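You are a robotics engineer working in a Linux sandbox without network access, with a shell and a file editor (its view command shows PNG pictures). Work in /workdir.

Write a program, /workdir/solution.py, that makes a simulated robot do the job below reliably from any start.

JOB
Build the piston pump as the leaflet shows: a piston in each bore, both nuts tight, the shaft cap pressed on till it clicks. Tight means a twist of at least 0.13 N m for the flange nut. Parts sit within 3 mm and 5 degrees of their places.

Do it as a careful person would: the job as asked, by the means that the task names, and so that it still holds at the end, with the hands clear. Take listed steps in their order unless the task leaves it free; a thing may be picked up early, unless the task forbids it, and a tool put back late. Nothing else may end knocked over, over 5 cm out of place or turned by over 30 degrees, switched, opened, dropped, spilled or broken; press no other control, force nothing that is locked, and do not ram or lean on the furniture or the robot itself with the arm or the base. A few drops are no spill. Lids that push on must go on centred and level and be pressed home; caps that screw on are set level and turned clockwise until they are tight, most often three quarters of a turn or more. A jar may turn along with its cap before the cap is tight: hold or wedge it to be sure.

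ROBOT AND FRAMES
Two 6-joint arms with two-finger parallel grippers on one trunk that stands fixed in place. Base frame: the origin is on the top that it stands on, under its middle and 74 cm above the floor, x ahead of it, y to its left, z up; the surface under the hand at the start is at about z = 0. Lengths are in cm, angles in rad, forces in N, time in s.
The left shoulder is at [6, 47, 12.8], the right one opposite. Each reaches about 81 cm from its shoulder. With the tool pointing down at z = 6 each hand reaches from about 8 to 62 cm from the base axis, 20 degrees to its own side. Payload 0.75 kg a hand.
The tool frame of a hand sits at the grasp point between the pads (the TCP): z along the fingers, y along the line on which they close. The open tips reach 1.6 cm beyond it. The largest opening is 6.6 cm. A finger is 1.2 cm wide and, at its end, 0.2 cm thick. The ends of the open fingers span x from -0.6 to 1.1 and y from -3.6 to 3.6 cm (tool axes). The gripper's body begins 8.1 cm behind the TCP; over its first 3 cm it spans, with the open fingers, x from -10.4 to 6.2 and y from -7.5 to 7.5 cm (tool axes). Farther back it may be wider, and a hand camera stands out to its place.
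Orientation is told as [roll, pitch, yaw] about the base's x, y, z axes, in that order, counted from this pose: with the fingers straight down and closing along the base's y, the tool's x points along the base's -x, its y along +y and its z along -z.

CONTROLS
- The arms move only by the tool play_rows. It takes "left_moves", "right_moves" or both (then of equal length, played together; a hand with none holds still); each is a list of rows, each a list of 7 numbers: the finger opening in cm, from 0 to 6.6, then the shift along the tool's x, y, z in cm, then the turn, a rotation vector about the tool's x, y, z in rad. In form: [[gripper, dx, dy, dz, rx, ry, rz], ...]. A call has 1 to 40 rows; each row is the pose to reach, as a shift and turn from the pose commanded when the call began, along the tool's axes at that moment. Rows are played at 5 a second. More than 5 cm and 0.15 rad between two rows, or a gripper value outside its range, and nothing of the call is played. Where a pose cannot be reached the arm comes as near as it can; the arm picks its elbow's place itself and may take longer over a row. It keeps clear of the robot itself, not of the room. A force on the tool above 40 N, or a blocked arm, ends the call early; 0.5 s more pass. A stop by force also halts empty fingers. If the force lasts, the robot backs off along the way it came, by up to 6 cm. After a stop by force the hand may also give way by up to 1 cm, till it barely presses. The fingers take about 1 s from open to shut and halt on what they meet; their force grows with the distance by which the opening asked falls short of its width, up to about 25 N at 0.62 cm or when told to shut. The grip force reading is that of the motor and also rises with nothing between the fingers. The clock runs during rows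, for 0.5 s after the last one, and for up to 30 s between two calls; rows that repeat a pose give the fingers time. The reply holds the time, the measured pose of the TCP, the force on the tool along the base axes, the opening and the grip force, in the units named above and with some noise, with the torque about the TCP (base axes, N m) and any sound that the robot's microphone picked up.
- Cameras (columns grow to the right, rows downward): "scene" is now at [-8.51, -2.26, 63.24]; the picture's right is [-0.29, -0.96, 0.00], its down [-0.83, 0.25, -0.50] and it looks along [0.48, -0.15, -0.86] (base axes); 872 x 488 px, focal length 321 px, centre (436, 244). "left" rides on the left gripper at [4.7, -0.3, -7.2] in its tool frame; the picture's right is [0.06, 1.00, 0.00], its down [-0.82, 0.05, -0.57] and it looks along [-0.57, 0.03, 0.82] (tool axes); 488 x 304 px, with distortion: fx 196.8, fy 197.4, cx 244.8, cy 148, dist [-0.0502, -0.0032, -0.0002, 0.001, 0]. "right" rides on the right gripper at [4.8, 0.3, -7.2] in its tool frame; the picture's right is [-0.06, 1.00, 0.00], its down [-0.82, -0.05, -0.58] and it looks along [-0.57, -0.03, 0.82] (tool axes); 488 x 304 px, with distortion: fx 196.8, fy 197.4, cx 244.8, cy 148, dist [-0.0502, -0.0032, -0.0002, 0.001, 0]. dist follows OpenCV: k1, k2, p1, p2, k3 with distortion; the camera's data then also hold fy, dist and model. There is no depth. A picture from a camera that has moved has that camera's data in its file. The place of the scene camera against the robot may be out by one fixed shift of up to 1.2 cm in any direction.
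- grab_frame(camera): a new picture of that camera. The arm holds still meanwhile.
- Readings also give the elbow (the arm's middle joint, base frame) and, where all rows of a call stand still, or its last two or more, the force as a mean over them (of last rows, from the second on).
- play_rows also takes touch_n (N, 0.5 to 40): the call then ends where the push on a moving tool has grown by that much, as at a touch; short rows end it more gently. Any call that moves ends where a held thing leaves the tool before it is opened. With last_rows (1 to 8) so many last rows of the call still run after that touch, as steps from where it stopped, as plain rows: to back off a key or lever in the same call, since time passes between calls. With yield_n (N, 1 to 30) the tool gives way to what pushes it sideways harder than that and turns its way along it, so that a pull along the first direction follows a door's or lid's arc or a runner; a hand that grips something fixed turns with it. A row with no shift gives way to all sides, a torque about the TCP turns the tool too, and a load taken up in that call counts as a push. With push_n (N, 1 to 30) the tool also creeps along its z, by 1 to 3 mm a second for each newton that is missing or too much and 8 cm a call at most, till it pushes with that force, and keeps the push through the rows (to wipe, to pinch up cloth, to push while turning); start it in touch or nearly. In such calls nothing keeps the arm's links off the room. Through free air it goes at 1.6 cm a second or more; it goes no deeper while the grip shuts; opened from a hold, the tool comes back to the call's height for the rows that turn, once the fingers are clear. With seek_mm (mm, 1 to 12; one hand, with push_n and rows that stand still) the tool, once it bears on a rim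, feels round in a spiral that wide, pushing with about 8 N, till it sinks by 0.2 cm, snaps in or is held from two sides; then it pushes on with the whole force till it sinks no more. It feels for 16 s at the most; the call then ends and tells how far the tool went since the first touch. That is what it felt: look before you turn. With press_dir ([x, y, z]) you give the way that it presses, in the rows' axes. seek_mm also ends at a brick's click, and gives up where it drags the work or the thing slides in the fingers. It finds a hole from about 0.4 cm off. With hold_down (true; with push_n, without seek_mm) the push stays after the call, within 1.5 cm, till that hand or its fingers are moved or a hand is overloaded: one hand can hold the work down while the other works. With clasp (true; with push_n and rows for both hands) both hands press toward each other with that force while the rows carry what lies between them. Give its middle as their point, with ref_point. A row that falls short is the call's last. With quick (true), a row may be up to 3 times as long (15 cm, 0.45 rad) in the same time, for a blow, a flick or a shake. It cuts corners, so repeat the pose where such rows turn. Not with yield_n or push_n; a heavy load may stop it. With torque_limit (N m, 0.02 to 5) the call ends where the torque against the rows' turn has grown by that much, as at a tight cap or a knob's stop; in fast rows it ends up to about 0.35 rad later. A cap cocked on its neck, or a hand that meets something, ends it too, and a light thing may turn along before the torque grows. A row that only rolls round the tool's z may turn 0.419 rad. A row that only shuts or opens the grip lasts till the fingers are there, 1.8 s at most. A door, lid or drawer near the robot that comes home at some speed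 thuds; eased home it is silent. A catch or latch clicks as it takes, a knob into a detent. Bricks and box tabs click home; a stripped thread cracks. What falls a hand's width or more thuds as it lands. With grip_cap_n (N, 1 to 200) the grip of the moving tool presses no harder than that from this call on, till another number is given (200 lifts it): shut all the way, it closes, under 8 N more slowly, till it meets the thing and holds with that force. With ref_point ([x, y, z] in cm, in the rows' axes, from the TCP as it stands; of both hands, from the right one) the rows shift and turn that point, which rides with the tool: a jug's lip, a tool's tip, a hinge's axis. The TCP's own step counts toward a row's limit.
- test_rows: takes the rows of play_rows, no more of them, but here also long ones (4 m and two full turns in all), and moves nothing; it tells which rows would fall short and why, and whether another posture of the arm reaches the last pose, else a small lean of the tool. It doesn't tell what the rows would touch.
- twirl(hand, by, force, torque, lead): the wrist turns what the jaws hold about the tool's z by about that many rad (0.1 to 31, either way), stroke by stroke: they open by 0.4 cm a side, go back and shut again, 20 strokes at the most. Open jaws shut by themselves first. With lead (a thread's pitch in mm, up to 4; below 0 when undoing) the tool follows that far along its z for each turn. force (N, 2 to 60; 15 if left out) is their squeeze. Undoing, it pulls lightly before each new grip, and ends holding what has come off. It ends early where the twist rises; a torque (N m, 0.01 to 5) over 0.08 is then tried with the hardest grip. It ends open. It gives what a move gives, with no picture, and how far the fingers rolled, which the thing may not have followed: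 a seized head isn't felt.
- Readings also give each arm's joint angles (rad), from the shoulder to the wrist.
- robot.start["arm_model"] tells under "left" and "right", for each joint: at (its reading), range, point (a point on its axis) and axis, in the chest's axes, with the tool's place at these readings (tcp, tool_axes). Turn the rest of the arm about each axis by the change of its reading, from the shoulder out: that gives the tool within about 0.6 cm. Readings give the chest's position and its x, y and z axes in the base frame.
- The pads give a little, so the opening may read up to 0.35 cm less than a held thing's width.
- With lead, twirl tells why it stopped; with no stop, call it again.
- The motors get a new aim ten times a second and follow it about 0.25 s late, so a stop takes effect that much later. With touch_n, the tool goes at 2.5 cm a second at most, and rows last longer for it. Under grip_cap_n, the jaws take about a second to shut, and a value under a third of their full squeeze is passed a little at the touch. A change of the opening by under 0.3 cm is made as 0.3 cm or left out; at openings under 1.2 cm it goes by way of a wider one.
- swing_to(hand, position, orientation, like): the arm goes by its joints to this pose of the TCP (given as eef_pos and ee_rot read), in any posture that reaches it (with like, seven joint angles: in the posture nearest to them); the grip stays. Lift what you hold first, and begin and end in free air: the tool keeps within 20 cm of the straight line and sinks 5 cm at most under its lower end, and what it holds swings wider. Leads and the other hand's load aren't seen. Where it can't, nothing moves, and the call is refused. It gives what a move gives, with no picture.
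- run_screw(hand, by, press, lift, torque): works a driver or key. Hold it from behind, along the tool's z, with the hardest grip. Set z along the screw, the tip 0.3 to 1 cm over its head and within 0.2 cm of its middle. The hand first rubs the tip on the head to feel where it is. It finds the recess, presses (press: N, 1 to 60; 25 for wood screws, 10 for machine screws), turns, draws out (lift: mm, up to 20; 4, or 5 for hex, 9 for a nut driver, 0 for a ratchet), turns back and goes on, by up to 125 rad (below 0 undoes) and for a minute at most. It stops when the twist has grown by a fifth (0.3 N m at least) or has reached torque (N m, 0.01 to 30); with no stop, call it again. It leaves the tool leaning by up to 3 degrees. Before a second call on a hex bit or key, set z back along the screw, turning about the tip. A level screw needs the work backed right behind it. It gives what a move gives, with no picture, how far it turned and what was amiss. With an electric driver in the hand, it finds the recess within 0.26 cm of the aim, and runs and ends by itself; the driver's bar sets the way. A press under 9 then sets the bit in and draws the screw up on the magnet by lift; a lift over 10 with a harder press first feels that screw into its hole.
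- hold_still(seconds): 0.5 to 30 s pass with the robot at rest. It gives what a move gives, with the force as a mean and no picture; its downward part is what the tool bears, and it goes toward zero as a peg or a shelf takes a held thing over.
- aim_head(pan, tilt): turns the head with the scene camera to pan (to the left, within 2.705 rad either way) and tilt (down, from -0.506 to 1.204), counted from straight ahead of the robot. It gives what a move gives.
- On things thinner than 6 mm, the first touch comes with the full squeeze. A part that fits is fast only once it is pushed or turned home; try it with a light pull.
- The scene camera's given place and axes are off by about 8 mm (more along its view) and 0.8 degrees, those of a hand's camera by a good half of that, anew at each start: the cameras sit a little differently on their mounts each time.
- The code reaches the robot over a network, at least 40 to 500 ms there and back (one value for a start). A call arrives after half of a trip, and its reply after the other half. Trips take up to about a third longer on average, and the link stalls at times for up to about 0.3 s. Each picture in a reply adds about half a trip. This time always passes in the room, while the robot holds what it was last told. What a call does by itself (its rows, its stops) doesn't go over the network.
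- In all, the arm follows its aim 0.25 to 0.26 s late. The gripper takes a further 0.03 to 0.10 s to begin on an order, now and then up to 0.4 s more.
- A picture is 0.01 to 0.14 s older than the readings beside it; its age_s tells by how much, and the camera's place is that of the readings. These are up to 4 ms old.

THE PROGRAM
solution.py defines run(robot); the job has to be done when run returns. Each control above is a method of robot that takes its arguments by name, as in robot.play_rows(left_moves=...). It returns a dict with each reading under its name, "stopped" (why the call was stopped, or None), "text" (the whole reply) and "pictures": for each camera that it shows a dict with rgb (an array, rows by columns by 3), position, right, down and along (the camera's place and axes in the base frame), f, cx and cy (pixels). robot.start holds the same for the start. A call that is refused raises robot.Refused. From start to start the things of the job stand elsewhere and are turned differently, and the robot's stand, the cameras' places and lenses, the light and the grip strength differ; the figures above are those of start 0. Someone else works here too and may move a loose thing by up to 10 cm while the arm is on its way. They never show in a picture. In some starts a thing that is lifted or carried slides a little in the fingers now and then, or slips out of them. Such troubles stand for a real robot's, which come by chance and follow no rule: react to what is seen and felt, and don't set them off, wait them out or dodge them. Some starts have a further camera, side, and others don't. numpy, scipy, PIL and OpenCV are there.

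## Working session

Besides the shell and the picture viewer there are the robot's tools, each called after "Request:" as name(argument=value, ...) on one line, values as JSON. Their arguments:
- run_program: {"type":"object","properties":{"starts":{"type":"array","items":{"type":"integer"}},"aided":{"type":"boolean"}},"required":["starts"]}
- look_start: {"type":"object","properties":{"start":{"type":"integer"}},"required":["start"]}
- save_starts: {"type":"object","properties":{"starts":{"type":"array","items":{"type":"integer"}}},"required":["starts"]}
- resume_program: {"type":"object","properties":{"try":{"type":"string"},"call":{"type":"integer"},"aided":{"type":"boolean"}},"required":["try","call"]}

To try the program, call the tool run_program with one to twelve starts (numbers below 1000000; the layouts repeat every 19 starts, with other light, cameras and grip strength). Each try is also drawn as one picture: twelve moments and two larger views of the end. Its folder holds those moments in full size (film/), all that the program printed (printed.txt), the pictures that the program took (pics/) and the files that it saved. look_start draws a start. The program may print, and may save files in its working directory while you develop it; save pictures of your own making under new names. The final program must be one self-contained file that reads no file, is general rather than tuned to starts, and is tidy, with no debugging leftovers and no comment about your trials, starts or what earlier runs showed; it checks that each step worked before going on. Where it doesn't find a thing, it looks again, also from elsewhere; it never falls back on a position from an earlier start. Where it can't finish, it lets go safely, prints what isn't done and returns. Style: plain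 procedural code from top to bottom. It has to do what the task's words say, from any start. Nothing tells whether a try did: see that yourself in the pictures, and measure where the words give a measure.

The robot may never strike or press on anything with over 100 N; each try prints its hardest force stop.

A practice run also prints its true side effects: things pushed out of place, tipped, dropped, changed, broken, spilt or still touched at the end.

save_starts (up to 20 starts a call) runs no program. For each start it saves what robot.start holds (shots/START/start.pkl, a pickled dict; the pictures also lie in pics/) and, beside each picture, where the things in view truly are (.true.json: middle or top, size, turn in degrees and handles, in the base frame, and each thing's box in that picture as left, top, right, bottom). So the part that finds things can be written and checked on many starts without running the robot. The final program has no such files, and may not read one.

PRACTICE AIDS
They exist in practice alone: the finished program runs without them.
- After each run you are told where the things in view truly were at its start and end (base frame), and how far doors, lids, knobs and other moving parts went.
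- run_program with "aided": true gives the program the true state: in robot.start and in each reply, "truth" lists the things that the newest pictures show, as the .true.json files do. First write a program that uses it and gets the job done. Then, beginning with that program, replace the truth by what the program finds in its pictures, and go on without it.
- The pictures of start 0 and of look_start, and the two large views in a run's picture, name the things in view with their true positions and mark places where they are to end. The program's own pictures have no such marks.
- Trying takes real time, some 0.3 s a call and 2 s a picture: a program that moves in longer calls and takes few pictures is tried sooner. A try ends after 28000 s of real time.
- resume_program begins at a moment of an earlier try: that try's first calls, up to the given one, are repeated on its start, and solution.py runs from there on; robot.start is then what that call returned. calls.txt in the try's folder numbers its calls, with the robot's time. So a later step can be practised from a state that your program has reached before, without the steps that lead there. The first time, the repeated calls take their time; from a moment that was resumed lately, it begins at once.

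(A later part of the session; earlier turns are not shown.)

```bash
cd /workdir/dev; cat src/c_vision.py src/d_find.py
```

```text
# ---------------------------------------------------------------- fitting edge models to pictures

BORDER = np.array([26, 16])
RANDOM = np.random.default_rng(0)


def shape_of(name):
    if kind_of(name) in SHAPES:
        return SHAPES[kind_of(name)]
    return fingers(ARMS[BODIES[name]['parent']]['width']) if name.endswith('fingers') else []


def solids_of(names, origin):
    """The faces of these bodies' solids, in the frame whose pose is given."""
    found = [np.zeros((0, FACES, 4))]
    for name in names:
        faces = np.array(pieces_of(shape_of(name), 'solid')).reshape(-1, FACES, 4)
        pose = inv(origin) @ pose_of(name)
        normals = faces[..., :3] @ pose[:3, :3].T
        found.append(np.dstack([normals, faces[..., 3] + normals @ pose[:3, 3]]))
    return np.concatenate(found)


def hidden(points, eye, solids, skip, grow):
    """Which points the solids hide from the eye. Each line of sight starts a little way off its point."""
    sight = eye - points
    start = points + skip * sight / norm(sight, axis=1, keepdims=True)
    normals = solids[..., :3].reshape(-1, 3).T.astype(np.float32)
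    outside = start.astype(np.float32) @ normals - (solids[..., 3].ravel() + grow).astype(np.float32)
    rate = sight.astype(np.float32) @ normals
    crossing = (-outside / np.where(np.abs(rate) < 1e-6, 1e-6, rate)).reshape(len(points), -1, FACES)
    entering = (rate <= -1e-6).reshape(crossing.shape)
    return (np.where(entering, crossing, 0).max(2, initial=0) < np.where(entering, 1, crossing).min(2, initial=1)).any(1)


def edges_of(name, eye):
    """A body's edges as points with tangents, its outlines as seen from the eye included (all in its own frame)."""
    shape = shape_of(name)
    edges = pieces_of(shape, 'edge')
    for x, y, radius, bottom, top in pieces_of(shape, 'wall'):
        facing = np.arctan2(eye[1] - y, eye[0] - x)
        spread = np.arccos(radius / max(radius, np.hypot(eye[0] - x, eye[1] - y)))
        for angle in (facing + spread, facing - spread) if spread > 0.3 and top - bottom > 0.8 else ():
            foot = np.add((x, y), polar(radius, angle))
            edges += pieces_of(line((*foot, bottom), (*foot, top), 0.4), 'edge')
    return np.vstack(edges)


def children(name):
    return [other for other, body in BODIES.items() if body['parent'] == name]


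def project(view, points):
    return points[..., :2] / np.maximum(points[..., 2:], 1.0) * view['focal'] + view['centre']


def sample(image, pixels, how=cv2.INTER_LINEAR):
    return cv2.remap(image, pixels.astype(np.float32), None, how, borderMode=cv2.BORDER_CONSTANT)


def visible_edges(view, name):
    """The edges of a body, and for a rack those of its parts, that the picture should show; and their share of all."""
    origin = pose_of(name)
    camera = inv(origin) @ pose_of(view['camera'])
    group = [name] + (children(name) if name in RACKS else [])
    edges = []
    for member in group:
        pose = inv(origin) @ pose_of(member)
        own = edges_of(member, (inv(pose) @ camera)[:3, 3])
        edges.append(np.c_[moved(pose, own[:, :3]), own[:, 3:] @ pose[:3, :3].T])
    edges = np.vstack(edges)
    if not name.endswith('fingers'):
        edges = edges[~hidden(edges[:, :3], camera[:3, 3], solids_of(group, origin), 0.08, -0.01)]
    total = len(edges)
    points = moved(inv(camera), edges[:, :3])
    edges = edges[(points[:, 2] > 2) & (sample(view['valid'], project(view, points)[None])[0] > 0.99)]
    others = solids_of([other for other in BODIES if other not in group], origin)
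    if len(edges):
        edges = edges[~hidden(edges[:, :3], camera[:3, 3], others, 0.35, 0.1)]
    return edges, len(edges) / max(total, 1)


def linearised(view, edges, pose):
    """The edges' pixels and unit normals, and how the pixels move with the body's pose."""
    points = moved(pose, edges[:, :3])
    scale = view['focal'][:, None] / points[:, 2, None, None]
    by_point = scale * np.concatenate([np.tile(np.eye(2), (len(points), 1, 1)), -points[:, :2, None] / points[:, 2:, None]], 2)
    by_shift = by_point @ pose[:3, :3]
    along = (by_shift @ edges[:, 3:, None])[..., 0]
    normals = np.c_[-along[:, 1], along[:, 0]] / (norm(along, axis=1, keepdims=True) + 1e-9)
    return project(view, points), normals, np.concatenate([by_shift, np.cross(edges[:, None, :3], by_shift)], 2)


def doubled(normals):
    return np.stack([normals[..., 0] ** 2 - normals[..., 1] ** 2, 2 * normals[..., 0] * normals[..., 1]], -1)


def edge_field(view, blur):
    if blur not in view['fields']:
        view['fields'][blur] = cv2.GaussianBlur(view['fields'][0], (0, 0), blur)
    return view['fields'][blur]


def likely_poses(view, edges, pose, cov):
    """Samples poses from the prior and narrows them down to those whose edges fall on edges of the picture."""
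    edges = edges[::1 + len(edges) // 220]
    _, normals, motion = linearised(view, edges, pose)
    stiffness = np.einsum('nki,nkj->ij', motion, motion) / len(edges)
    reach = np.sqrt(np.trace(stiffness @ cov))
    if reach < 0.8:
        return [pose]
    prior, weights = inv(cov), doubled(normals)
    trials = RANDOM.standard_normal((int(np.clip(reach * 150, 300, 2000)), 6)) @ np.linalg.cholesky(cov).T * 1.3
    blurs = [blur for blur in (4, 2.5, 1.5, 0.8) if blur < max(0.9, reach / 2.5)] + [0.8]
    for blur in blurs:
        points = edges[:, :3] + trials[:, None, :3] + np.cross(trials[:, None, 3:], edges[:, :3])
        scores = (sample(edge_field(view, blur), project(view, moved(pose, points))) * weights).mean((1, 2))
        scores -= 0.0008 * np.einsum('ki,ij,kj->k', trials, prior, trials)
        best = []
        for trial in trials[np.argsort(-scores)[:200]]:
            gaps = np.array(best).reshape(-1, 6) - trial
            if len(best) < 16 and np.all(np.einsum('ki,ij,kj->k', gaps, stiffness, gaps) > (0.6 + blur / 2) ** 2):
                best.append(trial)
        step = np.linalg.cholesky(inv(3 * prior + 4 * stiffness / blur ** 2))
        trials = np.vstack([best, np.repeat(best, 30, 0) + RANDOM.standard_normal((len(best) * 30, 6)) @ step.T])
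    return [pose] + [pose @ frame(trial[:3], trial[3:]) for trial in best[:4]]


def nearest_edges(view, pixels, normals, window):
    """How far along its normal each point finds an edge of the picture, and how clear that edge is."""
    steps = np.arange(-window - 1, window + 1.01, 0.5)
    strip = sample(view['image'], pixels[:, None] + normals[:, None] * steps[:, None], cv2.INTER_CUBIC)
    slope, steps = norm(strip[:, 2:] - strip[:, :-2], axis=2), steps[2:-2]
    before, middle, after = slope[:, :-2], slope[:, 1:-1], slope[:, 2:]
    merit = (middle >= before) * (middle > after) * np.sqrt(middle) * np.exp(-0.75 * (steps / window) ** 2)
    pick = np.arange(len(pixels)), merit.argmax(1)
    bend = np.minimum(before[pick] - 2 * middle[pick] + after[pick], -1e-6)
    offsets = steps[pick[1]] + np.clip(0.25 * (before[pick] - after[pick]) / bend, -0.25, 0.25)
    agreement = (sample(view['fields'][0], (pixels + normals * offsets[:, None])[None])[0] * doubled(normals)).sum(1)
    return offsets, (merit[pick] > 0) * np.clip(1.6 * agreement - 0.1, 0, 1)


def refined(view, edges, pose, prior_pose, cov):
    """Pulls a pose onto the picture's edges. Gives its merit, the share of edges found, the pose and its covariance."""
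    prior = inv(cov)
    worth = min(1, 50 / len(edges)) / 0.3 ** 2
    for window in (3, 2.5, 2, 2, 1.5):
        pixels, normals, motion = linearised(view, edges, pose)
        offsets, clarity = nearest_edges(view, pixels, normals, window)
        slopes = np.einsum('nk,nki->ni', normals, motion)
        away, step = twist(inv(prior_pose) @ pose), np.zeros(6)
        for _ in range(3):
            weights = worth * clarity / (1 + ((offsets - slopes @ step) / (0.35 * window)) ** 2)
            known = prior + slopes.T @ (slopes * weights[:, None])
            step = np.linalg.solve(known, slopes.T @ (weights * offsets) - prior @ away)
        pose = pose @ frame(step[:3], step[3:])
    support = np.mean(clarity * np.exp(-((offsets - slopes @ step) / 0.9) ** 2))
    return support - 0.002 * (away + step) @ prior @ (away + step), support, pose, inv(known)


def best_fit(view, name, search=None):
    """Fits one body. The search for it spans the filter's doubt, or at most the given one."""
    edges, share = visible_edges(view, name)
    if len(edges) < 12:
        return {'merit': 0.0, 'support': 0.0, 'share': 0.0}
    pose, _, cov = relative(name, view['camera'])
    span = cov if search is None else inv(inv(cov) + np.diag(np.array(search) ** -2.0))
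    fits = [refined(view, edges, guess, pose, cov) for guess in likely_poses(view, edges, pose, span)]
    return dict(zip(('merit', 'support', 'pose', 'cov'), max(fits, key=lambda found: found[0])), share=share, count=len(edges))


def fit(view, name, least=0.45, search=None):
    """Fits one body and, if enough of its edges are there, takes the result into the filter."""
    found = best_fit(view, name, search)
    if found['merit'] >= least:
        take_in(name, view['camera'], found['pose'], found['cov'])
    return found['merit'] >= least


def evidence(view):
    """How far a picture bears out the whole scene: edges that are there count for it, and missing ones against it."""
    total = 0
    for name, body in BODIES.items():
        known = kind_of(name) in SHAPES and name != 'leaflet' and body['parent'] not in RACKS
        edges = visible_edges(view, name)[0] if known else []
        if len(edges):
            pixels, normals, _ = linearised(view, edges, inv(pose_of(view['camera'])) @ pose_of(name))
            offsets, clarity = nearest_edges(view, pixels, normals, 1.5)
            total += np.sum(clarity * np.exp(-(offsets / 0.9) ** 2) - 0.3)
    return total


def evidence_with(view, name, found):
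    """The evidence with a body at a fitted pose. A body gains nothing here by borrowing the edges of another."""
    body = BODIES[name]
    pose, body['pose'] = body['pose'], inv(pose_of(body['parent'])) @ pose_of(view['camera']) @ found['pose']
    total, body['pose'] = evidence(view), pose
    return total


def track(view, name, *shifts):
    """Fits a body that may have shifted in one of these ways. It has, if that explains the picture clearly better."""
    found, cov = best_fit(view, name), STATE['cov']
    kept = cov
    for shift in shifts:
        STATE['cov'] = cov.copy()
        loosen(name, shift)
        shifted = best_fit(view, name)
        if shifted['merit'] > max(found['merit'] + 0.07, 0.45):
            if evidence_with(view, name, shifted) > evidence_with(view, name, found) + 0.08 * found['count']:
                found, kept = shifted, STATE['cov']
    STATE['cov'] = kept
    if found['merit'] >= 0.4:
        take_in(name, view['camera'], found['pose'], found['cov'])
    return found['merit'] >= 0.4


def view_of(hand, picture):
    """Undistorts a hand camera's picture and works out its edge directions."""
    axes = Rotation.from_matrix(np.transpose([picture['right'], picture['down'], picture['along']])).as_rotvec()
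    ARMS[hand]['q'] = joints_for(hand, frame(picture['position'] - ARMS[hand]['camera shift'], axes) @ inv(MOUNTS[hand]))
    lens = np.array([[picture['f'], 0, picture['cx']], [0, picture.get('fy', picture['f']), picture['cy']], [0, 0, 1]])
    pinhole = lens.copy()
    pinhole[:2, 2] += BORDER
    rgb = np.asarray(picture['rgb'], np.float32)
    size = tuple((rgb.shape[1::-1] + 2 * BORDER).tolist())
    source = cv2.initUndistortRectifyMap(lens, np.array(picture.get('dist', np.zeros(5))), None, pinhole, size, cv2.CV_32FC2)[0]
    valid = cv2.erode(sample(np.ones(rgb.shape[:2], np.float32), source), np.ones((7, 7)))
    image = cv2.GaussianBlur(cv2.remap(rgb, source, None, cv2.INTER_CUBIC, borderMode=cv2.BORDER_REPLICATE), (0, 0), 0.55)
    evened = 255 * (np.maximum(cv2.GaussianBlur(image, (0, 0), 0.5) + 12, 0) / 255) ** 0.7
    across, down = cv2.Sobel(evened, -1, 1, 0) / 8, cv2.Sobel(evened, -1, 0, 1) / 8
    field = np.dstack([(across ** 2 - down ** 2).sum(2), (2 * across * down).sum(2)])
    field *= (valid / ((across ** 2 + down ** 2).sum(2) + 6.0 ** 2))[..., None]
    return {'hand': hand, 'camera': hand + ' camera', 'q': ARMS[hand]['q'], 'image': image, 'valid': valid,
            'fields': {0: field}, 'focal': np.diag(pinhole)[:2], 'centre': pinhole[:2, 2]}


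def look(hand):
    return view_of(hand, STATE['robot'].grab_frame(camera=hand)['pictures'][hand])


# ---------------------------------------------------------------- finding things

ON_TABLE = (5, 5, 0.02, 0.001, 0.001, 0.3)
IN_RACK = (0.05, 0.05, 0.02, 0.005, 0.005, 0.05)
GUIDED = (0.06, 0.06, 0.25, 0.012, 0.012, 0.2)
PERCHED = (0.08, 0.08, 0.15, 0.07, 0.07, 0.2)
NUDGED = np.array([0.5, 0.5, 0.02, 0.003, 0.003, 0.08])
PAINTED = {'base': ('blue', 22, 12), 'plate rack': ('green', 25, 8), 'piston rack': ('green', 17, 8.4), 'shaft rack': ('green', 16, 9)}
HUES = {'green': (80, 185), 'blue': (195, 240)}
LANDMARKS = (*PAINTED, 'barrel', 'housing')


def camera_of(view):
    return true_tool(view['hand'], view['q']) @ BODIES[view['camera']]['pose']


def on_plane(view, pixels, height):
    camera = pose_of(view['camera'])
    rays = np.c_[(pixels - view['centre']) / view['focal'], np.ones(len(pixels))] @ camera[:3, :3].T
    return camera[:3, 3] + rays * (height - camera[2, 3]) / np.minimum(rays[:, 2:], -0.01)


def in_work_area(points):
    return np.min([norm(points[..., :2] - arm['shoulder'][:2], axis=-1) for arm in ARMS.values()], 0) < 76


def patches(view, colour):
    """Patches of a paint as rectangles on the table: middle, direction, length and width."""
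    hue, saturation, value = cv2.split(cv2.cvtColor(np.maximum(view['image'], 0), cv2.COLOR_RGB2HSV))
    mask = (hue > HUES[colour][0]) & (hue < HUES[colour][1]) & (saturation > 0.2) & (value > 35) & (view['valid'] > 0)
    mask = cv2.morphologyEx(mask.astype(np.uint8), cv2.MORPH_CLOSE, np.ones((3, 3)))
    found = []
    for contour in cv2.findContours(mask, cv2.RETR_EXTERNAL, cv2.CHAIN_APPROX_NONE)[0]:
        points = on_plane(view, contour[:, 0], 1.2)
        if cv2.contourArea(contour) > 150 and in_work_area(points).all():
            middle, sides, angle = cv2.minAreaRect(points[:, :2].astype(np.float32))
            if 4 < min(sides) < 18 and 8 < max(sides) < 31:
                found.append((np.array(middle), np.radians(angle + 90 * (sides[1] > sides[0])), max(sides), min(sides)))
    return found


def drop_body(name):
    for child in children(name):
        drop_body(child)
    STATE['spare'].append(BODIES.pop(name)['slot'])


def lose(name):
    """Forgets a thing that is not where it was, but not where to begin looking for it."""
    if name in BODIES:
        STATE['last_seen'].update(dict.fromkeys([name, *children(name)], pose_of(name)[:3, 3]))
        drop_body(name)


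def enter(name, pose):
    """Enters a thing that stands on the table, a rack together with its parts."""
    place_body(name, None, pose, ON_TABLE)
    for part, position in RACKS.get(name, {}).items():
        if part in STATE['stock']:
            place_body(part, name, frame(position), IN_RACK)


def choose(view, guesses, least):
    """Tries (name, pose) guesses on a picture and keeps the one that fits best, if it is good enough."""
    results = []
    for name, pose in guesses:
        enter(name, pose)
        results.append((best_fit(view, name, (0.6, 0.6, 0.6, 0.03, 0.03, 0.05)), name, pose))
        drop_body(name)
    results = [result for result in results if result[0]['merit'] >= least and result[0]['share'] > 0.6]
    if not results:
        return False
    found, name, pose = max(results, key=lambda result: result[0]['merit'])
    enter(name, pose)
    take_in(name, view['camera'], found['pose'], found['cov'])
    return True


def seen_at(view, points, spots):
    """A body's points in the camera's frame, for each (x, y, z, yaw) spot in the room at which it may stand."""
    flat = np.exp(1j * spots[:, 3:]) * (points[:, 0] + 1j * points[:, 1])
    return moved(inv(camera_of(view)), np.dstack([flat.real, flat.imag, points[:, 2] + 0 * flat.real]) + spots[:, None, :3])


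def agreement(view, edges, spots, blur):
    """How well the picture bears out these edges at each spot."""
    points = seen_at(view, edges[:, :3], spots)
    pixels = project(view, points)
    along = project(view, seen_at(view, edges[:, :3] + 0.1 * edges[:, 3:], spots)) - pixels
    weights = -doubled(along / (norm(along, axis=2, keepdims=True) + 1e-9))
    return ((sample(edge_field(view, blur), pixels) * weights).sum(2) * (points[..., 2] > 2)).mean(1)


def round_guesses(view, name, height=0.0):
    """Where on the table a round part may stand, judged by the circles on top of it."""
    rows, columns = np.mgrid[8:view['image'].shape[0] - 8:1.5, 8:view['image'].shape[1] - 8:1.5]
    edges = np.vstack(pieces_of(shape_of_kind(name), 'edge'))
    top = edges[:, 2].max()
    circles = edges[(edges[:, 2] > 0.75 * top) & (np.abs((edges[:, :2] * edges[:, 3:5]).sum(1)) < 1e-6)]
    points = on_plane(view, np.c_[columns.ravel(), rows.ravel()], height + top)
    points = points[in_work_area(points) & (norm(points - pose_of(view['camera'])[:3, 3], axis=1) < 70)]
    spots = np.c_[points[:, :2], np.full(len(points), height), np.zeros(len(points))]
    circles = circles[::1 + len(circles) // 60]
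    scores = np.concatenate([[]] + [agreement(view, circles, spots[k:k + 8000], 0.8) for k in range(0, len(spots), 8000)])
    guesses = []
    while len(guesses) < 6 and scores.max(initial=0) > 0.2:
        spot = spots[scores.argmax()]
        scores[norm(spots - spot, axis=1) < 1.5] = 0
        turned = spot + np.outer(np.arange(0, TURN / part_of(name).symmetry, 0.06), (0, 0, 0, 1))
        guesses.append(upright(*turned[agreement(view, edges[edges[:, 2] > 0], turned, 0.8).argmax()]))
    return guesses


def shape_of_kind(name):
    return SHAPES[kind_of(name)]


def places_of(names):
    return [pose_of(name)[:3, 3] for name in names if name in BODIES]


def is_near(point, places, distance):
    return any(norm(place[:2] - point[:2]) < distance for place in places)


def is_taken(point, name):
    """Whether something other than this thing stands at a place on the table."""
    return clearance(np.array([[*point[:2], 0.5]]), obstacles([name, 'leaflet'])[1:]) < 1


def survey(view):
    """Fits the things that are known and looks for the others. Gives the places that deserve a closer look."""
    loose = [name for name in LANDMARKS if name in BODIES and BODIES[name]['parent'] is None]
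    shares = {name: visible_edges(view, name)[1] for name in loose}
    for name in sorted(loose, key=lambda known: (known not in PAINTED, -shares[known])):
        plain = shares[name] > 0.75 and norm(relative(name, view['camera'])[0][:3, 3]) < 55
        if shares[name] > 0.4 and not fit(view, name, 0.42) and plain and name != 'base' and not track(view, name, NUDGED):
            lose(name)
    leads = []
    for colour in HUES:
        for middle, direction, length, width in patches(view, colour):
            names = [name for name, paint in PAINTED.items() if paint[0] == colour]
            if not is_near(middle, places_of(names), 8):
                guesses = [(name, upright(*middle, 0, direction + flip)) for name in names for flip in (0, np.pi)
                           if name not in BODIES and -1.5 < length - PAINTED[name][1] < 3 and -1.2 < width - PAINTED[name][2] < 4]
                if not choose(view, guesses, 0.5) and not set(names) <= set(BODIES):
                    leads.append(np.array([*middle, 0]))
    for name in ('barrel', 'housing'):
        if name in loose and name in BODIES and is_taken(pose_of(name)[:3, 3], name):
            drop_body(name)
        if name not in BODIES:
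            choose(view, [(name, pose) for pose in round_guesses(view, name) if not is_taken(pose[:3, 3], name)], 0.5)
    return leads


def print_map(view):
    """Positive where the picture shows printed paper, negative on bare floor and on colours."""
    _, saturation, value = cv2.split(cv2.cvtColor(np.maximum(view['image'], 0), cv2.COLOR_RGB2HSV))
    busy = cv2.blur((norm(view['fields'][0], axis=2) > 0.55).astype(np.float32), (13, 13))
    grey = np.clip((0.32 - cv2.GaussianBlur(saturation, (0, 0), 1.5)) / 0.06, 0, 1)
    rating = grey * np.clip(busy * 5 - 0.2, -0.2, 1) - (1 - grey)
    return cv2.GaussianBlur((rating * (value > 50) * view['valid']).astype(np.float32), (0, 0), 3)


def find_leaflet(views):
    """Finds the leaflet's stand, so that the arms can keep clear of it. It stands behind the pump's base."""
    base = pose_of('base')
    spots = np.mgrid[-45:46:2.5, 10:61:2.5, 0:1, -0.8:0.81:0.1].reshape(4, -1).T
    spots = np.c_[moved(base, spots[:, :3]), spots[:, 3] + yaw_of(base)]
    face = np.array([(x, 15.3 * up, 26.4 * up) for x in np.linspace(-19, 19, 6) for up in (0.08, 0.36, 0.64, 0.92)])
    edges = np.vstack(pieces_of(SHAPES['leaflet'], 'edge'))
    maps = [print_map(view) for view in views]
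    for blur, keep, scatter in ((0, 100, 2.0), (4, 60, 1.2), (2.5, 20, 0.6), (1.5, 10, 0.3), (0.8, 1, 0)):
        scores = 0
        for view, printed in zip(views, maps):
            points = seen_at(view, face, spots)
            scores += (sample(printed, project(view, points)) * (points[..., 2] > 2)).mean(1)
            scores += 1.5 * agreement(view, edges, spots, blur) if blur else 0
        spots = np.repeat(spots[np.argsort(-scores)[:keep]], 2000 // keep, 0)
        spots += RANDOM.standard_normal(spots.shape) * (1, 1, 0, 0.04) * scatter
    if scores.max() > 0.4:
        place_body('leaflet', 'base', inv(base) @ upright(*spots[0]), np.full(6, 1e-4))
    return scores.max() > 0.4


def face_base(views):
    """The base's outline is the same either way round. Its yellow ports tell its front."""
    ports = np.array([(x, y, 2.4) for x in (-2.1, 2.1) for y in (-4.9, -4.5, -4.1)])
    front = 0
    for view in views:
        for side in (1, -1):
            points = moved(inv(camera_of(view)) @ pose_of('base'), ports * (1, side, 1))
            red, green, blue = sample(view['image'], project(view, points)[None])[0].T
            front += side * np.sum(np.maximum(2 * green - red - blue - 25, 0) * (red > green) * (points[:, 2] > 2))
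    if front < 0:
        slot, signs = BODIES['base']['slot'], np.array([-1, -1, 1, -1, -1, 1])
        BODIES['base']['pose'] = BODIES['base']['pose'] @ upright(yaw=np.pi)
        STATE['cov'][slot, :] *= signs[:, None]
        STATE['cov'][:, slot] *= signs
```

```bash
cd /workdir/dev; cat src/e_plan.py src/f_search.py
```

```text
# ---------------------------------------------------------------- planning grips and ways

TIP = np.array([0.37, 0, 1.63])
TILTS = (0, 0.15, 0.3, 0.45, 0.6)
RIGHTING_TILTS = (-0.7, 0.85, -0.85, 1.0)
SAFE_HEIGHT = 12.5


def grid(xs, ys, zs):
    return np.stack(np.meshgrid(xs, ys, zs), -1).reshape(-1, 3)


def hull_points(opening):
    """Points all over the gripper, in the tool's frame."""
    points = [grid(np.linspace(-3, 3, 5), np.linspace(-7.5, 7.5, 13), (-8.1, -11)),
              grid((-10.8, -8, -5.5), (-2.5, 0, 2.5), (-10.2, -12.5, -15)), grid((6.6, 4), (-1.5, 1.5), (-7.2, -10)),
              grid((-3, 3), (-3, 3), (-14, -17, -20, -23))]
    for back in (0, 0.5, 1, 1.7, 2.5, 3.3, 4.2, 5.2, 6.2, 7.4, 8.6):
        across = np.linspace(max(-0.122 - 0.366 * back, -2.5), 0.875 + 0.197 * back, 3 + int(back / 2))
        for side in (1, -1):
            points.append(grid(across, side * (opening / 2 + np.array([0.1 * back, 0.21 + 0.44 * back])), (TIP[2] - back,)))
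    return np.vstack(points)


def obstacles(without=()):
    """The solids of all things that stand in the room, with the table and the robot's own column and feet."""
    names = [name for name in BODIES if name not in without and BODIES[name]['parent'] not in HANDS]
    fixed = solid([(0, 0, 1, 0)]) + rod(5.5, 0, 3) + rod(3.5, 0, 70, -1)
    for arm in ARMS.values():
        fixed += rod(10.5, 0, 5, *arm['shoulder'][:2])
    return np.concatenate([pieces_of(fixed, 'solid'), solids_of(names, np.eye(4))])


def clearance(points, solids):
    middle = points.mean(0)
    near = (solids[..., :3] @ middle - solids[..., 3]).max(1) < norm(points - middle, axis=1).max() + 4
    solids = solids[near].astype(np.float32)
    gaps = points.astype(np.float32) @ solids[..., :3].reshape(-1, 3).T - solids[..., 3].ravel()
    return gaps.reshape(len(points), -1, FACES).max(2).min(initial=4)


def arm_clearance(hand, q):
    """How far the forearm stays from the leaflet, the only thing that is tall enough to be in its way."""
    if 'leaflet' not in BODIES:
        return 4
    points = links(hand, q)[1]
    return clearance(np.linspace(points[2], points[3], 8), solids_of(['leaflet'], np.eye(4)) + (0, 0, 0, 3))


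def is_lying(pose):
    return lean_of(pose) > 1


def grip_on(name, source, spin, tilt):
    """The tool's pose in the frame of the part that it grips. The fingertips stay off the table."""
    pinch, depth = part_of(name).pinch, part_of(name).depth
    if is_lying(source):
        pinch, depth = LYING[kind_of(name)][1], 0.4
    elif name not in STATE['stock']:
        depth = min(depth, pinch - 0.08)
    if kind_of(name) == 'nut':
        spin += TURN / 12
    return tool_pose((0, 0, pinch), spin, tilt) @ frame((0, 0, depth) - TIP)


def awkwardness(hand, tool, rise, points, solids):
    """The cost of working at a pose and straight above it: infinite if it is out of reach or something is in the way."""
    postures = [motor_angles(hand, raised(tool, height)) for height in (0, rise)]
    if not all(in_range(q, 0.06) for q in postures) or abs(tool[2, 1]) > 0.1:
        return np.inf
    gap = min(clearance(moved(raised(tool, height), points), solids) for height in (0, rise / 2, rise))
    cramped = clearance(moved(tool, points[points[:, 2] < -2]), solids)
    if gap < -0.05 or min(arm_clearance(hand, q) for q in postures) < 0.5:
        return np.inf
    return (4 * max(0, 0.5 - gap) + 2 * max(0, 1.5 - cramped) + 3 * max(0, 1.0 - postures[1][2])
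            + 0.15 * postures[0][5] ** 2 + 0.3 * abs(postures[0][3]))


def plan_move(name, source, goal, rise):
    """The best hand and grip to take a part from one pose to another. Gives the cost, hand, grip and the turned goal."""
    part = part_of(name)
    solids, points = obstacles([name]), hull_points(part.opening)
    lift = max(4, part.height - part.pinch + 3.3)
    spins = np.arange(ROUND) * TURN / ROUND
    turns = np.subtract.outer(np.arange(ROUND), np.arange(ROUND)) % (ROUND // part.symmetry)
    # A nut is held by its flats, and the housing so that its ears do not hide the base from the camera.
    liking = {'nut': np.where(np.arange(ROUND) % 7, np.inf, 0), 'housing': 0.8 * np.abs(np.cos(spins))}.get(kind_of(name), 0 * spins)
    best = np.inf, None, None, None
    for tilt in RIGHTING_TILTS if is_lying(source) else TILTS:
        for hand in HANDS if best[0] > 2 * abs(tilt) else ():
            grips = [grip_on(name, source, spin, tilt) for spin in spins]
            taking = [cost if cost == np.inf else cost + awkwardness(hand, source @ grip, lift, points, solids)
                      for cost, grip in zip(liking, grips)]
            if min(taking) < best[0]:
                putting = [awkwardness(hand, goal @ grip, rise, points, solids) for grip in grips]
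                costs = np.where((turns == 0) | (kind_of(name) == 'nut'), np.add.outer(taking, putting), np.inf) + 2 * abs(tilt)
                take, put = np.unravel_index(costs.argmin(), costs.shape)
                if costs[take, put] < best[0]:
                    best = costs[take, put], hand, grips[take], goal @ upright(yaw=spins[put] - spins[take])
    return best


def within_reach(hand, tool):
    """Joint angles for a pose; where it is too far or too high, with the fingers tilted away from the shoulder."""
    across = np.array([*polar(1, bearing_from(hand, tool[:3, 3]) - TURN / 4), 0])
    for tilt in np.arange(0, 1.2, 0.05):
        q = motor_angles(hand, frame(tool[:3, 3], across * tilt) @ frame(-tool[:3, 3]) @ tool)
        if in_range(q, 0.08):
            break
    return np.clip(q, LOWEST + 0.08, HIGHEST - 0.08)


def through(postures):
    legs = [np.linspace(a, b, 2 + int(np.abs(b - a).max() / 0.04))[1:] for a, b in zip(postures, postures[1:])]
    return np.vstack([postures[0], *legs])


def way_to(hand, tool):
    """The lowest way to a pose that is clear of everything. A long way also passes over all that may have been moved."""
    arm = ARMS[hand]
    points, solids = hull_points(max(arm['opening'], arm['width'])), obstacles()
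    if arm['held']:
        points = np.vstack([points, moved(BODIES[arm['held']]['pose'], edges_of(arm['held'], np.array([99, 0, 0]))[::3, :3])])
    ends = pose_of(hand), tool
    lowest = 0 if norm((ends[0] - tool)[:2, 3]) < 5 else SAFE_HEIGHT + moved(tool, np.zeros(3))[2] - moved(tool, points)[:, 2].min()
    ways = []
    for height in [lowest] + [height for height in (12, 16, 20, 25, 31, 38, 45) if height > lowest]:
        for pull in (0, 0.35):
            vias = []
            for end in ends:
                inward = (arm['shoulder'] - end[:3, 3]) * (1, 1, 0) * pull * (range_from(hand, end[:3, 3]) > 34)
                high = raised(end, max(0, height - end[2, 3]))
                vias.append([within_reach(hand, high), within_reach(hand, frame(inward) @ high)])
            path = through([arm['q'], *vias[0], *vias[1][::-1], within_reach(hand, tool)])
            tools = [true_tool(hand, q) for q in path]
            away = [min(norm(pose[:3, 3] - end[:3, 3]) for end in ends) for pose in tools]
            spare = min(min(clearance(moved(pose, points), solids), arm_clearance(hand, q)) - min(2.0, 0.3 * distance)
                        for pose, q, distance in zip(tools, path, away))
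            if spare > 0:
                return path
            ways.append((spare, path))
    return max(ways, key=lambda way: way[0])[1]


def travel(hand, tool):
    """Goes from one pose in free air to another, after the other arm has made room."""
    arm, other = ARMS[hand], HANDS[hand == 'left']
    if STATE['busy'] == other:
        park(other)
    STATE['busy'] = hand
    for _ in range(3):
        if not arm['in step']:
            get_in_step(hand)
        path = way_to(hand, tool)
        follow(hand, timed(hand, path, 3.0))
        if norm((true_tool(hand, path[-1]) - pose_of(hand))[:3, 3]) < 1.8:
            return
        arm['in step'] = False
        slide(hand, raised(pose_of(hand), 2))


def park(hand):
    travel(hand, tool_pose(ARMS[hand]['shoulder'] * (1, 1, 0) + (26, 0, 36), 0))
    STATE['busy'] = None


# ---------------------------------------------------------------- fine moves
# Small moves stick and jerk. A dive from above, with shoulder, elbow and wrist all sliding, misses its aim by much the
# same amount each time, so the miss is learned and trimmed away. After a dive the arm creeps on downward, smoothly.

def miss(hand, goal, point):
    """How far a point that rides with the tool is from where the goal would have it."""
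    return moved(goal, point) - moved(pose_of(hand), point)


def lift_angles(hand, q, point):
    """The change of the joints that lifts a point of the tool straight up by 1 cm."""
    tool, points, axes = links(hand, q)
    motion = np.cross(axes, moved(tool, point) - points)
    change = np.array([0, -0.6, -1, 0, 0, 0])
    change[[0, 4]] = np.linalg.solve(motion[[0, 4], :2].T, -(change @ motion)[:2])
    return change / (change @ motion)[2]


def use_trim(hand, *place):
    """Goes on with the trim that was learned at this place."""
    arm = ARMS[hand]
    arm['trim'] = arm['trims'].setdefault(place, {'angles': np.zeros(6), 'dives': 0})
    arm['trim']['dives'] = min(arm['trim']['dives'], 2)


def dive(hand, goal, point, height=2.2, learn=True):
    """Comes down onto a pose from this height above it."""
    arm, end = ARMS[hand], motor_angles(hand, goal)
    trim, lift = arm['trim'], lift_angles(hand, end, point)
    way = np.where(np.abs(lift) > 0.001, np.sign(lift), 0).astype(int)
    up, down = leads(hand, end)[[1 + way, 1 - way], np.arange(6)] + trim['angles']
    top = end + height * lift
    rising = timed(hand, straight(hand, pose_of(hand), true_tool(hand, top)), 1.3)
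    falling = np.linspace(top, end, 2 + int(max(1, height / 0.8)))
    reply = send(hand, [*(rising + up), top + up, *(falling + down)])
    if learn and not reply['stopped']:
        trim['dives'] += 1
        trim['angles'] = np.clip(trim['angles'] + (end - arm['q']) / min(trim['dives'], 3), -0.03, 0.03)


def line_up(hand, goal, point, tolerance, height=2.2):
    """Dives onto a pose again and again until a point of the tool is where it should be."""
    for attempt in range(7):
        dive(hand, goal, point, height)
        if norm(miss(hand, goal, point) * (1, 1, 0.5)) < tolerance * (1 + attempt / 5):
            return True
    return False


def lower(hand, goal, speed=0.6):
    """Goes on straight down to a pose."""
    return follow(hand, timed(hand, straight(hand, pose_of(hand), goal), speed), ARMS[hand]['trim']['angles'])


def push_down(hand, goal, point, overshoot):
    """Goes down to a pose in steps and makes up for the arm's lag. The soft arm pushes with some 9 N for each cm that
    it is asked to go beyond what stops it, so the overshoot limits the force. Gives the height that is left."""
    aside, lag, stalls, height, clicks = np.zeros(3), 0, 0, -miss(hand, goal, point)[2], STATE['clicks']
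    for _ in range(30):
        wanted = max(0, height - 0.8)
        depth = min(overshoot, height - wanted + lag)
        reply = lower(hand, frame(aside) @ raised(goal, height - depth), 0.4)
        off = miss(hand, goal, point)
        gained, height = height + off[2], -off[2]
        stalls = stalls + 1 if gained < 0.05 else 0
        if height < 0.03 or stalls and depth == overshoot or stalls > 2 and height < 0.3:
            break
        if reply['stopped'] or STATE['clicks'] > clicks:
            break
        aside = np.clip(aside + 0.6 * off * (gained > 0.1), -0.3, 0.3) * (1, 1, 0)
        lag = np.clip(lag + 0.6 * (height - wanted) + 0.2 * (wanted == 0), 0, overshoot)
    return height


def wait(seconds):
    return note(STATE['robot'].hold_still(seconds=seconds))


# ---------------------------------------------------------------- looking round

# Places to look from: distance from the shoulder, and angle toward the middle.
LOOKOUTS = ((24, 15), (24, 55), (24, 90), (40, 62), (42, 38), (42, 14))
MORE_LOOKOUTS = ((38, 85), (30, 115), (30, -20), (52, 55), (54, 25))
HIGH = 36


def lookout(hand, distance, degrees):
    shoulder = ARMS[hand]['shoulder']
    heading = -np.sign(shoulder[1]) * np.radians(degrees)
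    position = (*shoulder[:2] + polar(min(distance, 42), heading), HIGH)
    return tool_pose(position, heading, np.clip((distance - 30) / 45, 0, 0.55))


def look_at(point, height, turn=0.0):
    """Takes a picture of a place from about this high over it, with the hand that has the better view."""
    solids, points, choices = obstacles(), hull_points(OPEN), []
    for hand in HANDS:
        heading = bearing_from(hand, point) + turn
        for back, tilt, more in grid(np.arange(-3, 37, 3), TILTS, (0, 8)):
            tool = tool_pose(point + (*polar(-back, heading), height + more), heading, tilt)
            _, down, ahead = moved(inv(tool @ MOUNTS[hand]), point)
            cost = 0.1 * np.hypot(down, ahead) + 4 * abs(np.arctan2(down, ahead) + 0.2) + tilt + 0.4 * (hand != STATE['busy'])
            if not choices or cost < min(choices, key=lambda choice: choice[0])[0]:
                choices.append((cost + awkwardness(hand, tool, 0, points, solids), hand, tool))
    _, hand, tool = min(choices, key=lambda choice: choice[0])
    ARMS[hand]['opening'] = OPEN
    travel(hand, tool)
    return look(hand)


def views_round(point):
    """Pictures of a place and its surroundings, and then of all the table."""
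    for offset in ((0, 0), (9, 0), (-9, 0), (0, 12), (0, -12)) if point is not None else ():
        yield look_at(point * (1, 1, 0) + (*offset, 0), 24)
    for hand in sorted(HANDS, key=lambda hand: hand != STATE['busy']):
        for place in MORE_LOOKOUTS + LOOKOUTS:
            travel(hand, lookout(hand, *place))
            yield look(hand)


def fallen_guesses(view, name, resting):
    """Where on the table a part may lie that rests in this way, judged by the edges that it shows from above."""
    eye = moved(inv(resting), np.array([0, 0, 50]))
    edges = edges_of(name, eye)
    edges = edges[~hidden(edges[:, :3], eye, np.array(pieces_of(shape_of(name), 'solid')), 0.08, -0.01)]
    edges = np.c_[moved(resting, edges[:, :3]), edges[:, 3:] @ resting[:3, :3].T][::1 + len(edges) // 45]
    busy = cv2.blur((norm(view['fields'][0], axis=2) > 0.5).astype(np.float32), (15, 15))[::2, ::2] > 0.15
    points = on_plane(view, 2 * np.argwhere(busy)[:, ::-1], 0.6)
    eye = pose_of(view['camera'])[:3, 3]
    points = points[in_work_area(points) & (norm(points - eye, axis=1) < 55)]
    points = points[~hidden(points + (0, 0, 0.7), eye, obstacles()[1:], 0, 0)] if len(points) else points
    turns = np.arange(0, TURN, TURN / 28) if is_lying(resting) else [0]
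    spots = np.array([(x, y, 0, yaw) for x, y, _ in points for yaw in turns]).reshape(-1, 4)
    scores = np.concatenate([[]] + [agreement(view, edges, spots[k:k + 8000], 1.0) for k in range(0, len(spots), 8000)])
    guesses = []
    while len(guesses) < 12 and scores.max(initial=0) > 0.2:
        spot = spots[scores.argmax()]
        scores[norm(spots[:, :2] - spot[:2], axis=1) < 2] = 0
        flips = (0, np.pi) if is_lying(resting) else np.arange(0, TURN / part_of(name).symmetry, 0.2)
        guesses += [upright(*spot[:3], spot[3] + flip) @ resting for flip in flips]
    return guesses


def enter_fallen(name, pose):
    """Enters a part that lies on the table or on something low."""
    middle = moved(pose, np.array([0, 0, part_of(name).height / 2]))
    place_body(name, None, pose, np.full(6, 1e-3))
    loosen(name, about(inv(pose) @ upright(*middle), (0.5, 0.5, 0.15, 0.03, 0.03, 0.12)))


def choose_place(view, name, places, least):
    """Enters a part that is missing at the likeliest of some places, if the picture shows it at any of them."""
    best, bar = None, evidence(view) + 7
    for place, *arguments in places:
        place(name, *arguments)
        found = best_fit(view, name)
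        if found['merit'] > least and found['share'] > 0.25:
            score = evidence_with(view, name, found)
            if score > bar:
                best, bar = (place, arguments, found), score + 2
        drop_body(name)
    if best:
        place, arguments, found = best
        place(name, *arguments)
        take_in(name, view['camera'], found['pose'], found['cov'])
    return best is not None


def hunt(view, name, tried):
    """Looks for a part that has fallen, and makes sure of it from close by and from two sides."""
    resting = [np.eye(4)] if kind_of(name) not in LYING else [LYING[kind_of(name)][0]]
    guesses = [pose for rest in resting for pose in fallen_guesses(view, name, rest)]
    if not choose_place(view, name, [(enter_fallen, pose) for pose in guesses if not is_near(pose[:3, 3], tried, 2.5)], 0.45):
        return False
    tried.append(pose_of(name)[:3, 3])
    for turn in (0, 0.8):
        pose = pose_of(name)
        view = look_at(pose[:3, 3], 11, turn)
        drop_body(name)
        survey(view)
        if not choose_place(view, name, [(enter_fallen, pose)], 0.48):
            return False
    return True


def find_on_seat(view, name, seat):
    """Looks for a part on the way into its seat, at any height. Near the top it may lean."""
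    if name in BODIES:
        lose(name)
    refit_round(view, seat)
    top = seat.gate - 0.3
    places = [(place_body, seat.carrier, raised(seat.pose, height), GUIDED if seat.release and height < top or not height else PERCHED)
              for height in np.linspace(0, top, 1 + int(np.ceil(top)))]
    return choose_place(view, name, places, 0.42)


def rack_of(name):
    return next((rack for rack, parts in RACKS.items() if name in parts), None)


def find(name, seat=None):
    """Finds a thing that is missing: one that was not seen yet, was moved, or has fallen."""
    rack, last, tried = rack_of(name), STATE['last_seen'].get(name), []
    if seat and last is not None and is_near(last, [seat_pose(seat)[:3, 3]], 5):
        top = seat_pose(seat)[:3, 3] + (0, 0, part_of(name).height)
        if any(find_on_seat(look_at(top, seat.gate + 4, turn), name, seat) for turn in (0, 0.8)):
            return
    for view in views_round(last):
        leads = survey(view)
        for lead in leads:
            if (name in PAINTED or name in STATE['stock'] and rack not in BODIES) and name not in BODIES and not is_near(lead, tried, 6):
                tried.append(lead)
                view = look_at(lead, 28)
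                survey(view)
        if name in BODIES:
            return
        if rack in BODIES and choose_place(view, name, [(place_body, rack, frame(RACKS[rack][name]), GUIDED)], 0.5):
            STATE['stock'].add(name)
            return
        if rack and (rack in BODIES or name not in STATE['stock']) and hunt(view, name, tried):
            STATE['stock'].discard(name)
            return
    raise Stuck(f'the {name} was not found')


def look_round():
    """Finds the base, the racks, the loose parts and the leaflet."""
    views, leads = [], []
    for hand in HANDS:
        fit(view_of(hand, STATE['robot'].start['pictures'][hand]), hand + ' fingers')
        start = pose_of(hand)
        rising = [within_reach(hand, raised(start, height)) for height in np.linspace(0, max(1, HIGH - start[2, 3]), 6)[1:]]
        follow(hand, timed(hand, through([ARMS[hand]['q'], *rising, motor_angles(hand, lookout(hand, 26, 0))]), 3.0))
        get_in_step(hand)
    for hand in HANDS:
        for place in LOOKOUTS:
            follow(hand, timed(hand, through([ARMS[hand]['q'], motor_angles(hand, lookout(hand, *place))]), 3.0))
            views.append(look(hand))
            leads += survey(views[-1])
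        follow(hand, timed(hand, through([ARMS[hand]['q'], motor_angles(hand, lookout(hand, 26, 0))]), 3.0))
    if 'base' not in BODIES:
        find('base')
        views.append(look_at(pose_of('base')[:3, 3], 30))
    face_base(views)
    find_leaflet(views)
    for lead in leads:
        if not set(PAINTED) <= set(BODIES) and not is_near(lead, places_of(PAINTED), 12):
            survey(look_at(lead, 28))
    for name in LANDMARKS:
        if name not in BODIES:
            find(name)
```

```bash
cd /workdir/dev; cat src/h_special.py src/i_main.py; cat pw.py; cat mk.sh; cat tr.sh; ls
```

```text
# ---------------------------------------------------------------- pistons, nuts and cap

STROKE = TURN / 6
DROP_PER_STROKE = 0.025
TIGHT = 0.21
ROLL = np.eye(6)[5]


def easiest(choices, rise, opening, without):
    """Of several lists of tool poses, the one that is easiest for one of the hands, with that hand."""
    solids, points = obstacles(without), hull_points(opening)
    costs = [(max(awkwardness(hand, tool, rise, points, solids) for tool in tools) + 4 * lean_of(tools[0] @ POINTING_DOWN)
              + 0.5 * (hand != STATE['busy']), hand, tools) for hand in HANDS for tools in choices]
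    cost, hand, tools = min(costs, key=lambda choice: choice[0])
    if cost == np.inf:
        raise Stuck(f'the {without[0]} is out of reach')
    return hand, tools


def tops_of(names):
    return np.array([moved(pose_of(name), np.array([0, 0, part_of(name).height])) for name in names])


def check_seats(hand, seats):
    """Sees how high each of these parts stands in its seat."""
    view = look(hand)
    for name, seat in seats.items():
        if not find_on_seat(view, name, seat):
            raise Mishap(name)


def press(seats, beyond):
    """Presses one or two parts with the fingertips until they are home or this far beyond. Tells whether they are home."""
    names = list(seats)
    seat, tops = seats[names[0]], tops_of(names)
    home = seat_pose(seat)[2, 3] + part_of(names[0]).height
    middle, across = tops.mean(0), tops[-1] - tops[0]
    headings = np.arctan2(across[1], across[0]) + TURN / 4 + np.arange(0, TURN, TURN / (2 if len(names) == 2 else 16))
    opening = 2.3 if 'bearing' in seats else max(0.3, norm(across) - 0.25)
    hand, (tool, _) = easiest([[tool_pose((*middle[:2], z + 0.4), heading, tilt) @ frame(-TIP) for z in (middle[2], home)]
                               for heading in headings for tilt in TILTS], 3.2, opening, names)
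    tips = TIP + (0.4 * (lean_of(tool @ POINTING_DOWN) > 0.1), 0, 0.1)

    def over(points, height):
        pose = tool.copy()
        pose[:3, 3] = (*points.mean(0)[:2], points[:, 2].max() + height) - tool[:3, :3] @ tips
        return pose
    ARMS[hand]['opening'] = opening
    travel(hand, over(tops, 3.4))
    check_seats(hand, seats)
    if not all(is_seated(name, seats[name]) for name in names):
        return False
    use_trim(hand, 'press', kind_of(names[0]))
    dive(hand, over(tops_of(names), 1.3), tips)
    refit_round(look(hand), seat)
    line_up(hand, over(tops_of(names), 0.5), tips, 0.1)
    homes = np.array(places_of(names)) if kind_of(names[0]) == 'piston' else tops_of(names)
    homes[:, 2] = home - beyond
    left = push_down(hand, over(homes, 0), tips, 4.2) - beyond
    slide(hand, raised(pose_of(hand), tops[:, 2].max() + 3.4 - moved(pose_of(hand), tips)[2]), 1.0)
    loosen_pump()
    check_seats(hand, seats)
    return all(off_seat(name, seats[name])[2, 3] < (0.6 if left < 0.2 else 0.25) for name in names)


def press_in(seats, clicks=0):
    """Brings one or two push-fit parts into their seats and presses them home, with as many clicks as they should give."""
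    clicks += STATE['clicks']
    for _ in range(6):
        for name, seat in seats.items():
            install(name, seat)
        try:
            if press(seats, 0.6 * (STATE['clicks'] < clicks)) and STATE['clicks'] >= clicks:
                break
        except Mishap as mishap:
            recover(mishap.args[0])
    else:
        raise Stuck(f'the {name} does not go home')
    for name, seat in seats.items():
        place_body(name, seat.carrier, seat.pose, IN_PLACE * PLAY['shaft'])


def fit_pistons(numbers):
    """The loose retainer tips if one piston is pushed into it alone. So the first two are stood on opposite holes and
    pressed in together; they then hold the retainer for the others."""
    release = 4.0 if len(numbers) == 2 else 1.8
    press_in({f'piston {number + 1}': Seat('barrel', upright(*polar(BORE_CIRCLE, number * TURN / 7), 1.1), 4.3, release)
              for number in numbers})


def is_tight(hand, end):
    """Turns on in small steps until the twist stays high, or the nut's corners begin to force the jaws apart."""
    arm, twists, width = ARMS[hand], [0, 0], part_of('nut').width
    while arm['command'][5] < end + 0.3:
        reply = send(hand, [arm['command'] + 0.03 * ROLL] * 2)
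        twists.append(abs(np.dot(reply[hand + '_wrist_torque'], pose_of(hand)[:3, 2])))
        width = min(width, arm['width'])
        if min(twists[-3:]) > TIGHT or arm['width'] > width + 0.045:
            return np.mean(twists[-3:]) > 0.16
        if len(twists) > 6 and np.mean(twists[-4:]) < 0.09:
            break
    return False


def run_nut(name, hand, first, angle):
    """Screws the gripped nut down by rolling the wrist to and fro, and tells whether it got tight."""
    arm, tips = ARMS[hand], TIP * (0, 0, 1)
    lag = np.array([0, 0, -0.2])

    def stroke_start():
        q = motor_angles(hand, frame(lag) @ raised(pose_of('base') @ first, BODIES[name]['pose'][2, 3]))
        return q + (leads(hand, q)[1] + arm['trim']['angles']) * (1 - ROLL)
    start = stroke_start()
    send(hand, [start + angle * ROLL])
    for _ in range(45):
        low = BODIES[name]['pose'][2, 3] < 5.4
        angles = np.linspace(angle, STROKE, 2 + int((STROKE - angle) / (0.1 if low else 0.22)))[1:]
        reply = send(hand, [start + turned * ROLL for turned in angles], torque_limit=0.13)
        if reply['stopped'] and is_tight(hand, start[5] + STROKE):
            return True
        if reply['stopped'] or abs(arm['width'] + 0.05 - part_of(name).width) > 0.2:
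            return False
        BODIES[name]['pose'][2, 3] = max(5.2, BODIES[name]['pose'][2, 3] - DROP_PER_STROKE)
        lag = np.clip(lag + 0.4 * miss(hand, raised(pose_of('base') @ first, BODIES[name]['pose'][2, 3]), tips), -0.7, 0.7)
        end, start, angle = arm['command'], stroke_start(), 0
        send(hand, [end, start + STROKE * ROLL, start, start, start], [2.6] * 6)
    return False


def check_nut(hand, name):
    view = look(hand)
    refit_round(view, Seat('base', None, 0))
    loosen(name, (0.03, 0.03, 0.03, 0.005, 0.005, 0.25))
    if not track(view, name, (0.05, 0.05, 0.4, 0.02, 0.02, 0.2)):
        raise Mishap(name)


def tighten(name, side):
    """The fingers have room for a sixth of a turn only, facing the housing and leaning a little away from it."""
    first = tool_pose((side * STUD, 0, 0.4), np.pi * (side > 0), 0.08) @ frame(-TIP * (0, 0, 1), (0, 0, -STROKE / 2))

    def above(height, angle):
        return raised(pose_of('base') @ first, BODIES[name]['pose'][2, 3] + height) @ upright(yaw=angle)
    hand, _ = easiest([[above(0, 0), above(0, STROKE)]], 4.0, 2.6, [name])
    ARMS[hand]['opening'] = 2.8
    travel(hand, above(4.0, STROKE / 2))
    check_nut(hand, name)
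    angle = (-yaw_of(BODIES[name]['pose']) + 0.08) % STROKE - 0.08
    use_trim(hand, 'turn', name)
    dive(hand, above(1.8, angle), TIP)
    line_up(hand, above(0.05, angle), TIP, 0.12)
    set_grip(hand, 0)
    tight = run_nut(name, hand, first, angle)
    BODIES[name]['pose'] = upright(side * STUD, 0, BODIES[name]['pose'][2, 3], yaw_of(relative(hand, 'base')[0]) + STROKE / 2)
    let_go(hand, 2.8, 3.5)
    check_nut(hand, name)
    return tight and BODIES[name]['pose'][2, 3] < 5.6


def fit_nut(name, side):
    for _ in range(6):
        if not on_pump(name):
            install(name, Seat('base', upright(side * STUD, 0, 5.2), 1.8, 0.9))
        try:
            if tighten(name, side):
                return
        except Mishap as mishap:
            recover(mishap.args[0])
    raise Stuck(f'{name} does not get tight')




# ---------------------------------------------------------------- the job

def nearer_stud():
    """The side of the base whose stud is nearer to the nuts."""
    return 1 if 'nut 1' not in BODIES or relative('nut 1', 'base')[0][0, 3] > 0 else -1


def fit_nuts():
    side = nearer_stud()
    fit_nut('nut 1', side)
    fit_nut('nut 2', -side)


STEPS = [
    ('valve plate', install, 'valve plate', Seat('base', upright(z=4.0), 1.6)),
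    ('barrel', install, 'barrel', Seat('base', upright(z=4.6), 1.0)),
    ('collar', install, 'collar', Seat('barrel', upright(z=4.0), 1.0)),
    ('retainer', install, 'retainer', Seat('barrel', upright(z=4.9), 0.5)),
    *[(f'piston in bore {numbers[0] + 1}', fit_pistons, numbers) for numbers in ((0, 3), (5,), (1,), (4,), (6,), (2,))],
    ('shaft', press_in, {'shaft': Seat('barrel', upright(z=1.0), 4.4, 0.1)}),
    ('thrust plate', install, 'thrust plate', Seat('barrel', upright(z=5.85), 5.95)),
    ('bearing', press_in, {'bearing': Seat('barrel', upright(z=6.4), 5.4, 4.3)}),
    ('housing', install, 'housing', Seat('base', upright(z=4.0), 7.0)),
    ('nuts', fit_nuts),
    ('cap', press_in, {'cap': Seat('barrel', upright(z=10.25), 1.55, 0.25)}, 1),
]


def clear_hands():
    """Sets down what is still held and takes both hands away from the work."""
    for hand, arm in ARMS.items():
        if arm['held']:
            name = arm['held']
            slide(hand, raised(pose_of(hand), 4.0), 1.0)
            solids, points = obstacles([name]), hull_points(part_of(name).opening)
            goals = [spot @ upright(yaw=yaw) for spot in free_spots(name)[:40] for yaw in np.arange(0, TURN, 0.5)]
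            goal = min(goals, key=lambda goal: awkwardness(hand, goal @ inv(BODIES[name]['pose']), 3.0, points, solids))
            put(name, Seat(None, goal, 0))
    if STATE['busy']:
        park(STATE['busy'])


def run(robot):
    begin(robot)
    done = 0
    try:
        look_round()
        for _, action, *arguments in STEPS:
            action(*arguments)
            done += 1
    except (Stuck, robot.Refused) as trouble:
        print(f'Stopped, because {trouble}. Not done:', ', '.join(step[0] for step in STEPS[done:]))
    try:
        clear_hands()
    except (Stuck, Mishap, robot.Refused) as trouble:
        print('The hands could not be cleared:', trouble)
def main(robot):
    whole(robot)
#!/bin/bash
cd /workdir/dev; cat src/*.py harness.py "$@" > ../solution.py; python3 -m py_compile ../solution.py
#!/bin/bash
# tr.sh run first last [nofit]: trace lines between call numbers
python3 - "$@" <<'P'
import sys,re
run,a,b=sys.argv[1],int(sys.argv[2]),int(sys.argv[3]); n=0
for l in open('/workdir/runs/%s/trace.txt'%run):
    m=re.match(r'\s*(look|dive|lower|travel|grip|pushed|S|STOPPED) (\d+)',l)
    if m: n=int(m[2])
    if a<=n<=b and not(len(sys.argv)>4 and re.match(r'\s*fit (%s)'%('.' if sys.argv[4]=='all' else sys.argv[4]),l)): print(re.sub(r' +',' ',l.rstrip())[:150])
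P
V0.pkl
V1.pkl
V2.pkl
V3.pkl
crop.py
e1.py
e2.py
e3.py
ed.py
f1.py
f2.py
harness.py
holds.py
ins.py
kin.py
lib.py
mc.py
mk.sh
mont.py
o1.py
o2.py
o3.py
o4.py
o5.py
o6.py
o7.py
off.py
p.json
p1.py
p10.py
p11.py
p12.py
p13.py
p14.py
p15.py
p16.py
p17.py
p18.py
p19.py
p2.py
p20.py
p3.py
p4.py
p5.py
p6.py
p7.py
p8.py
p9.py
pw.py
q1.py
q2.py
q3.py
q4.py
q5.py
q6.py
r1.py
r2.py
r3.py
r4.py
r5.py
r6.py
r7.py
redo.py
replay.py
res.py
s1.py
s2.py
s3.py
src
src_v1
src_v2
src_v3
src_v4
src_v5
src_v6
t1.py
t10.py
t11.py
t2.py
t20.py
t3.py
t4.py
t5.py
t6.py
tr.sh
und.py
x1.py
x2.py
x3.py
x4.py
xlib.py
```

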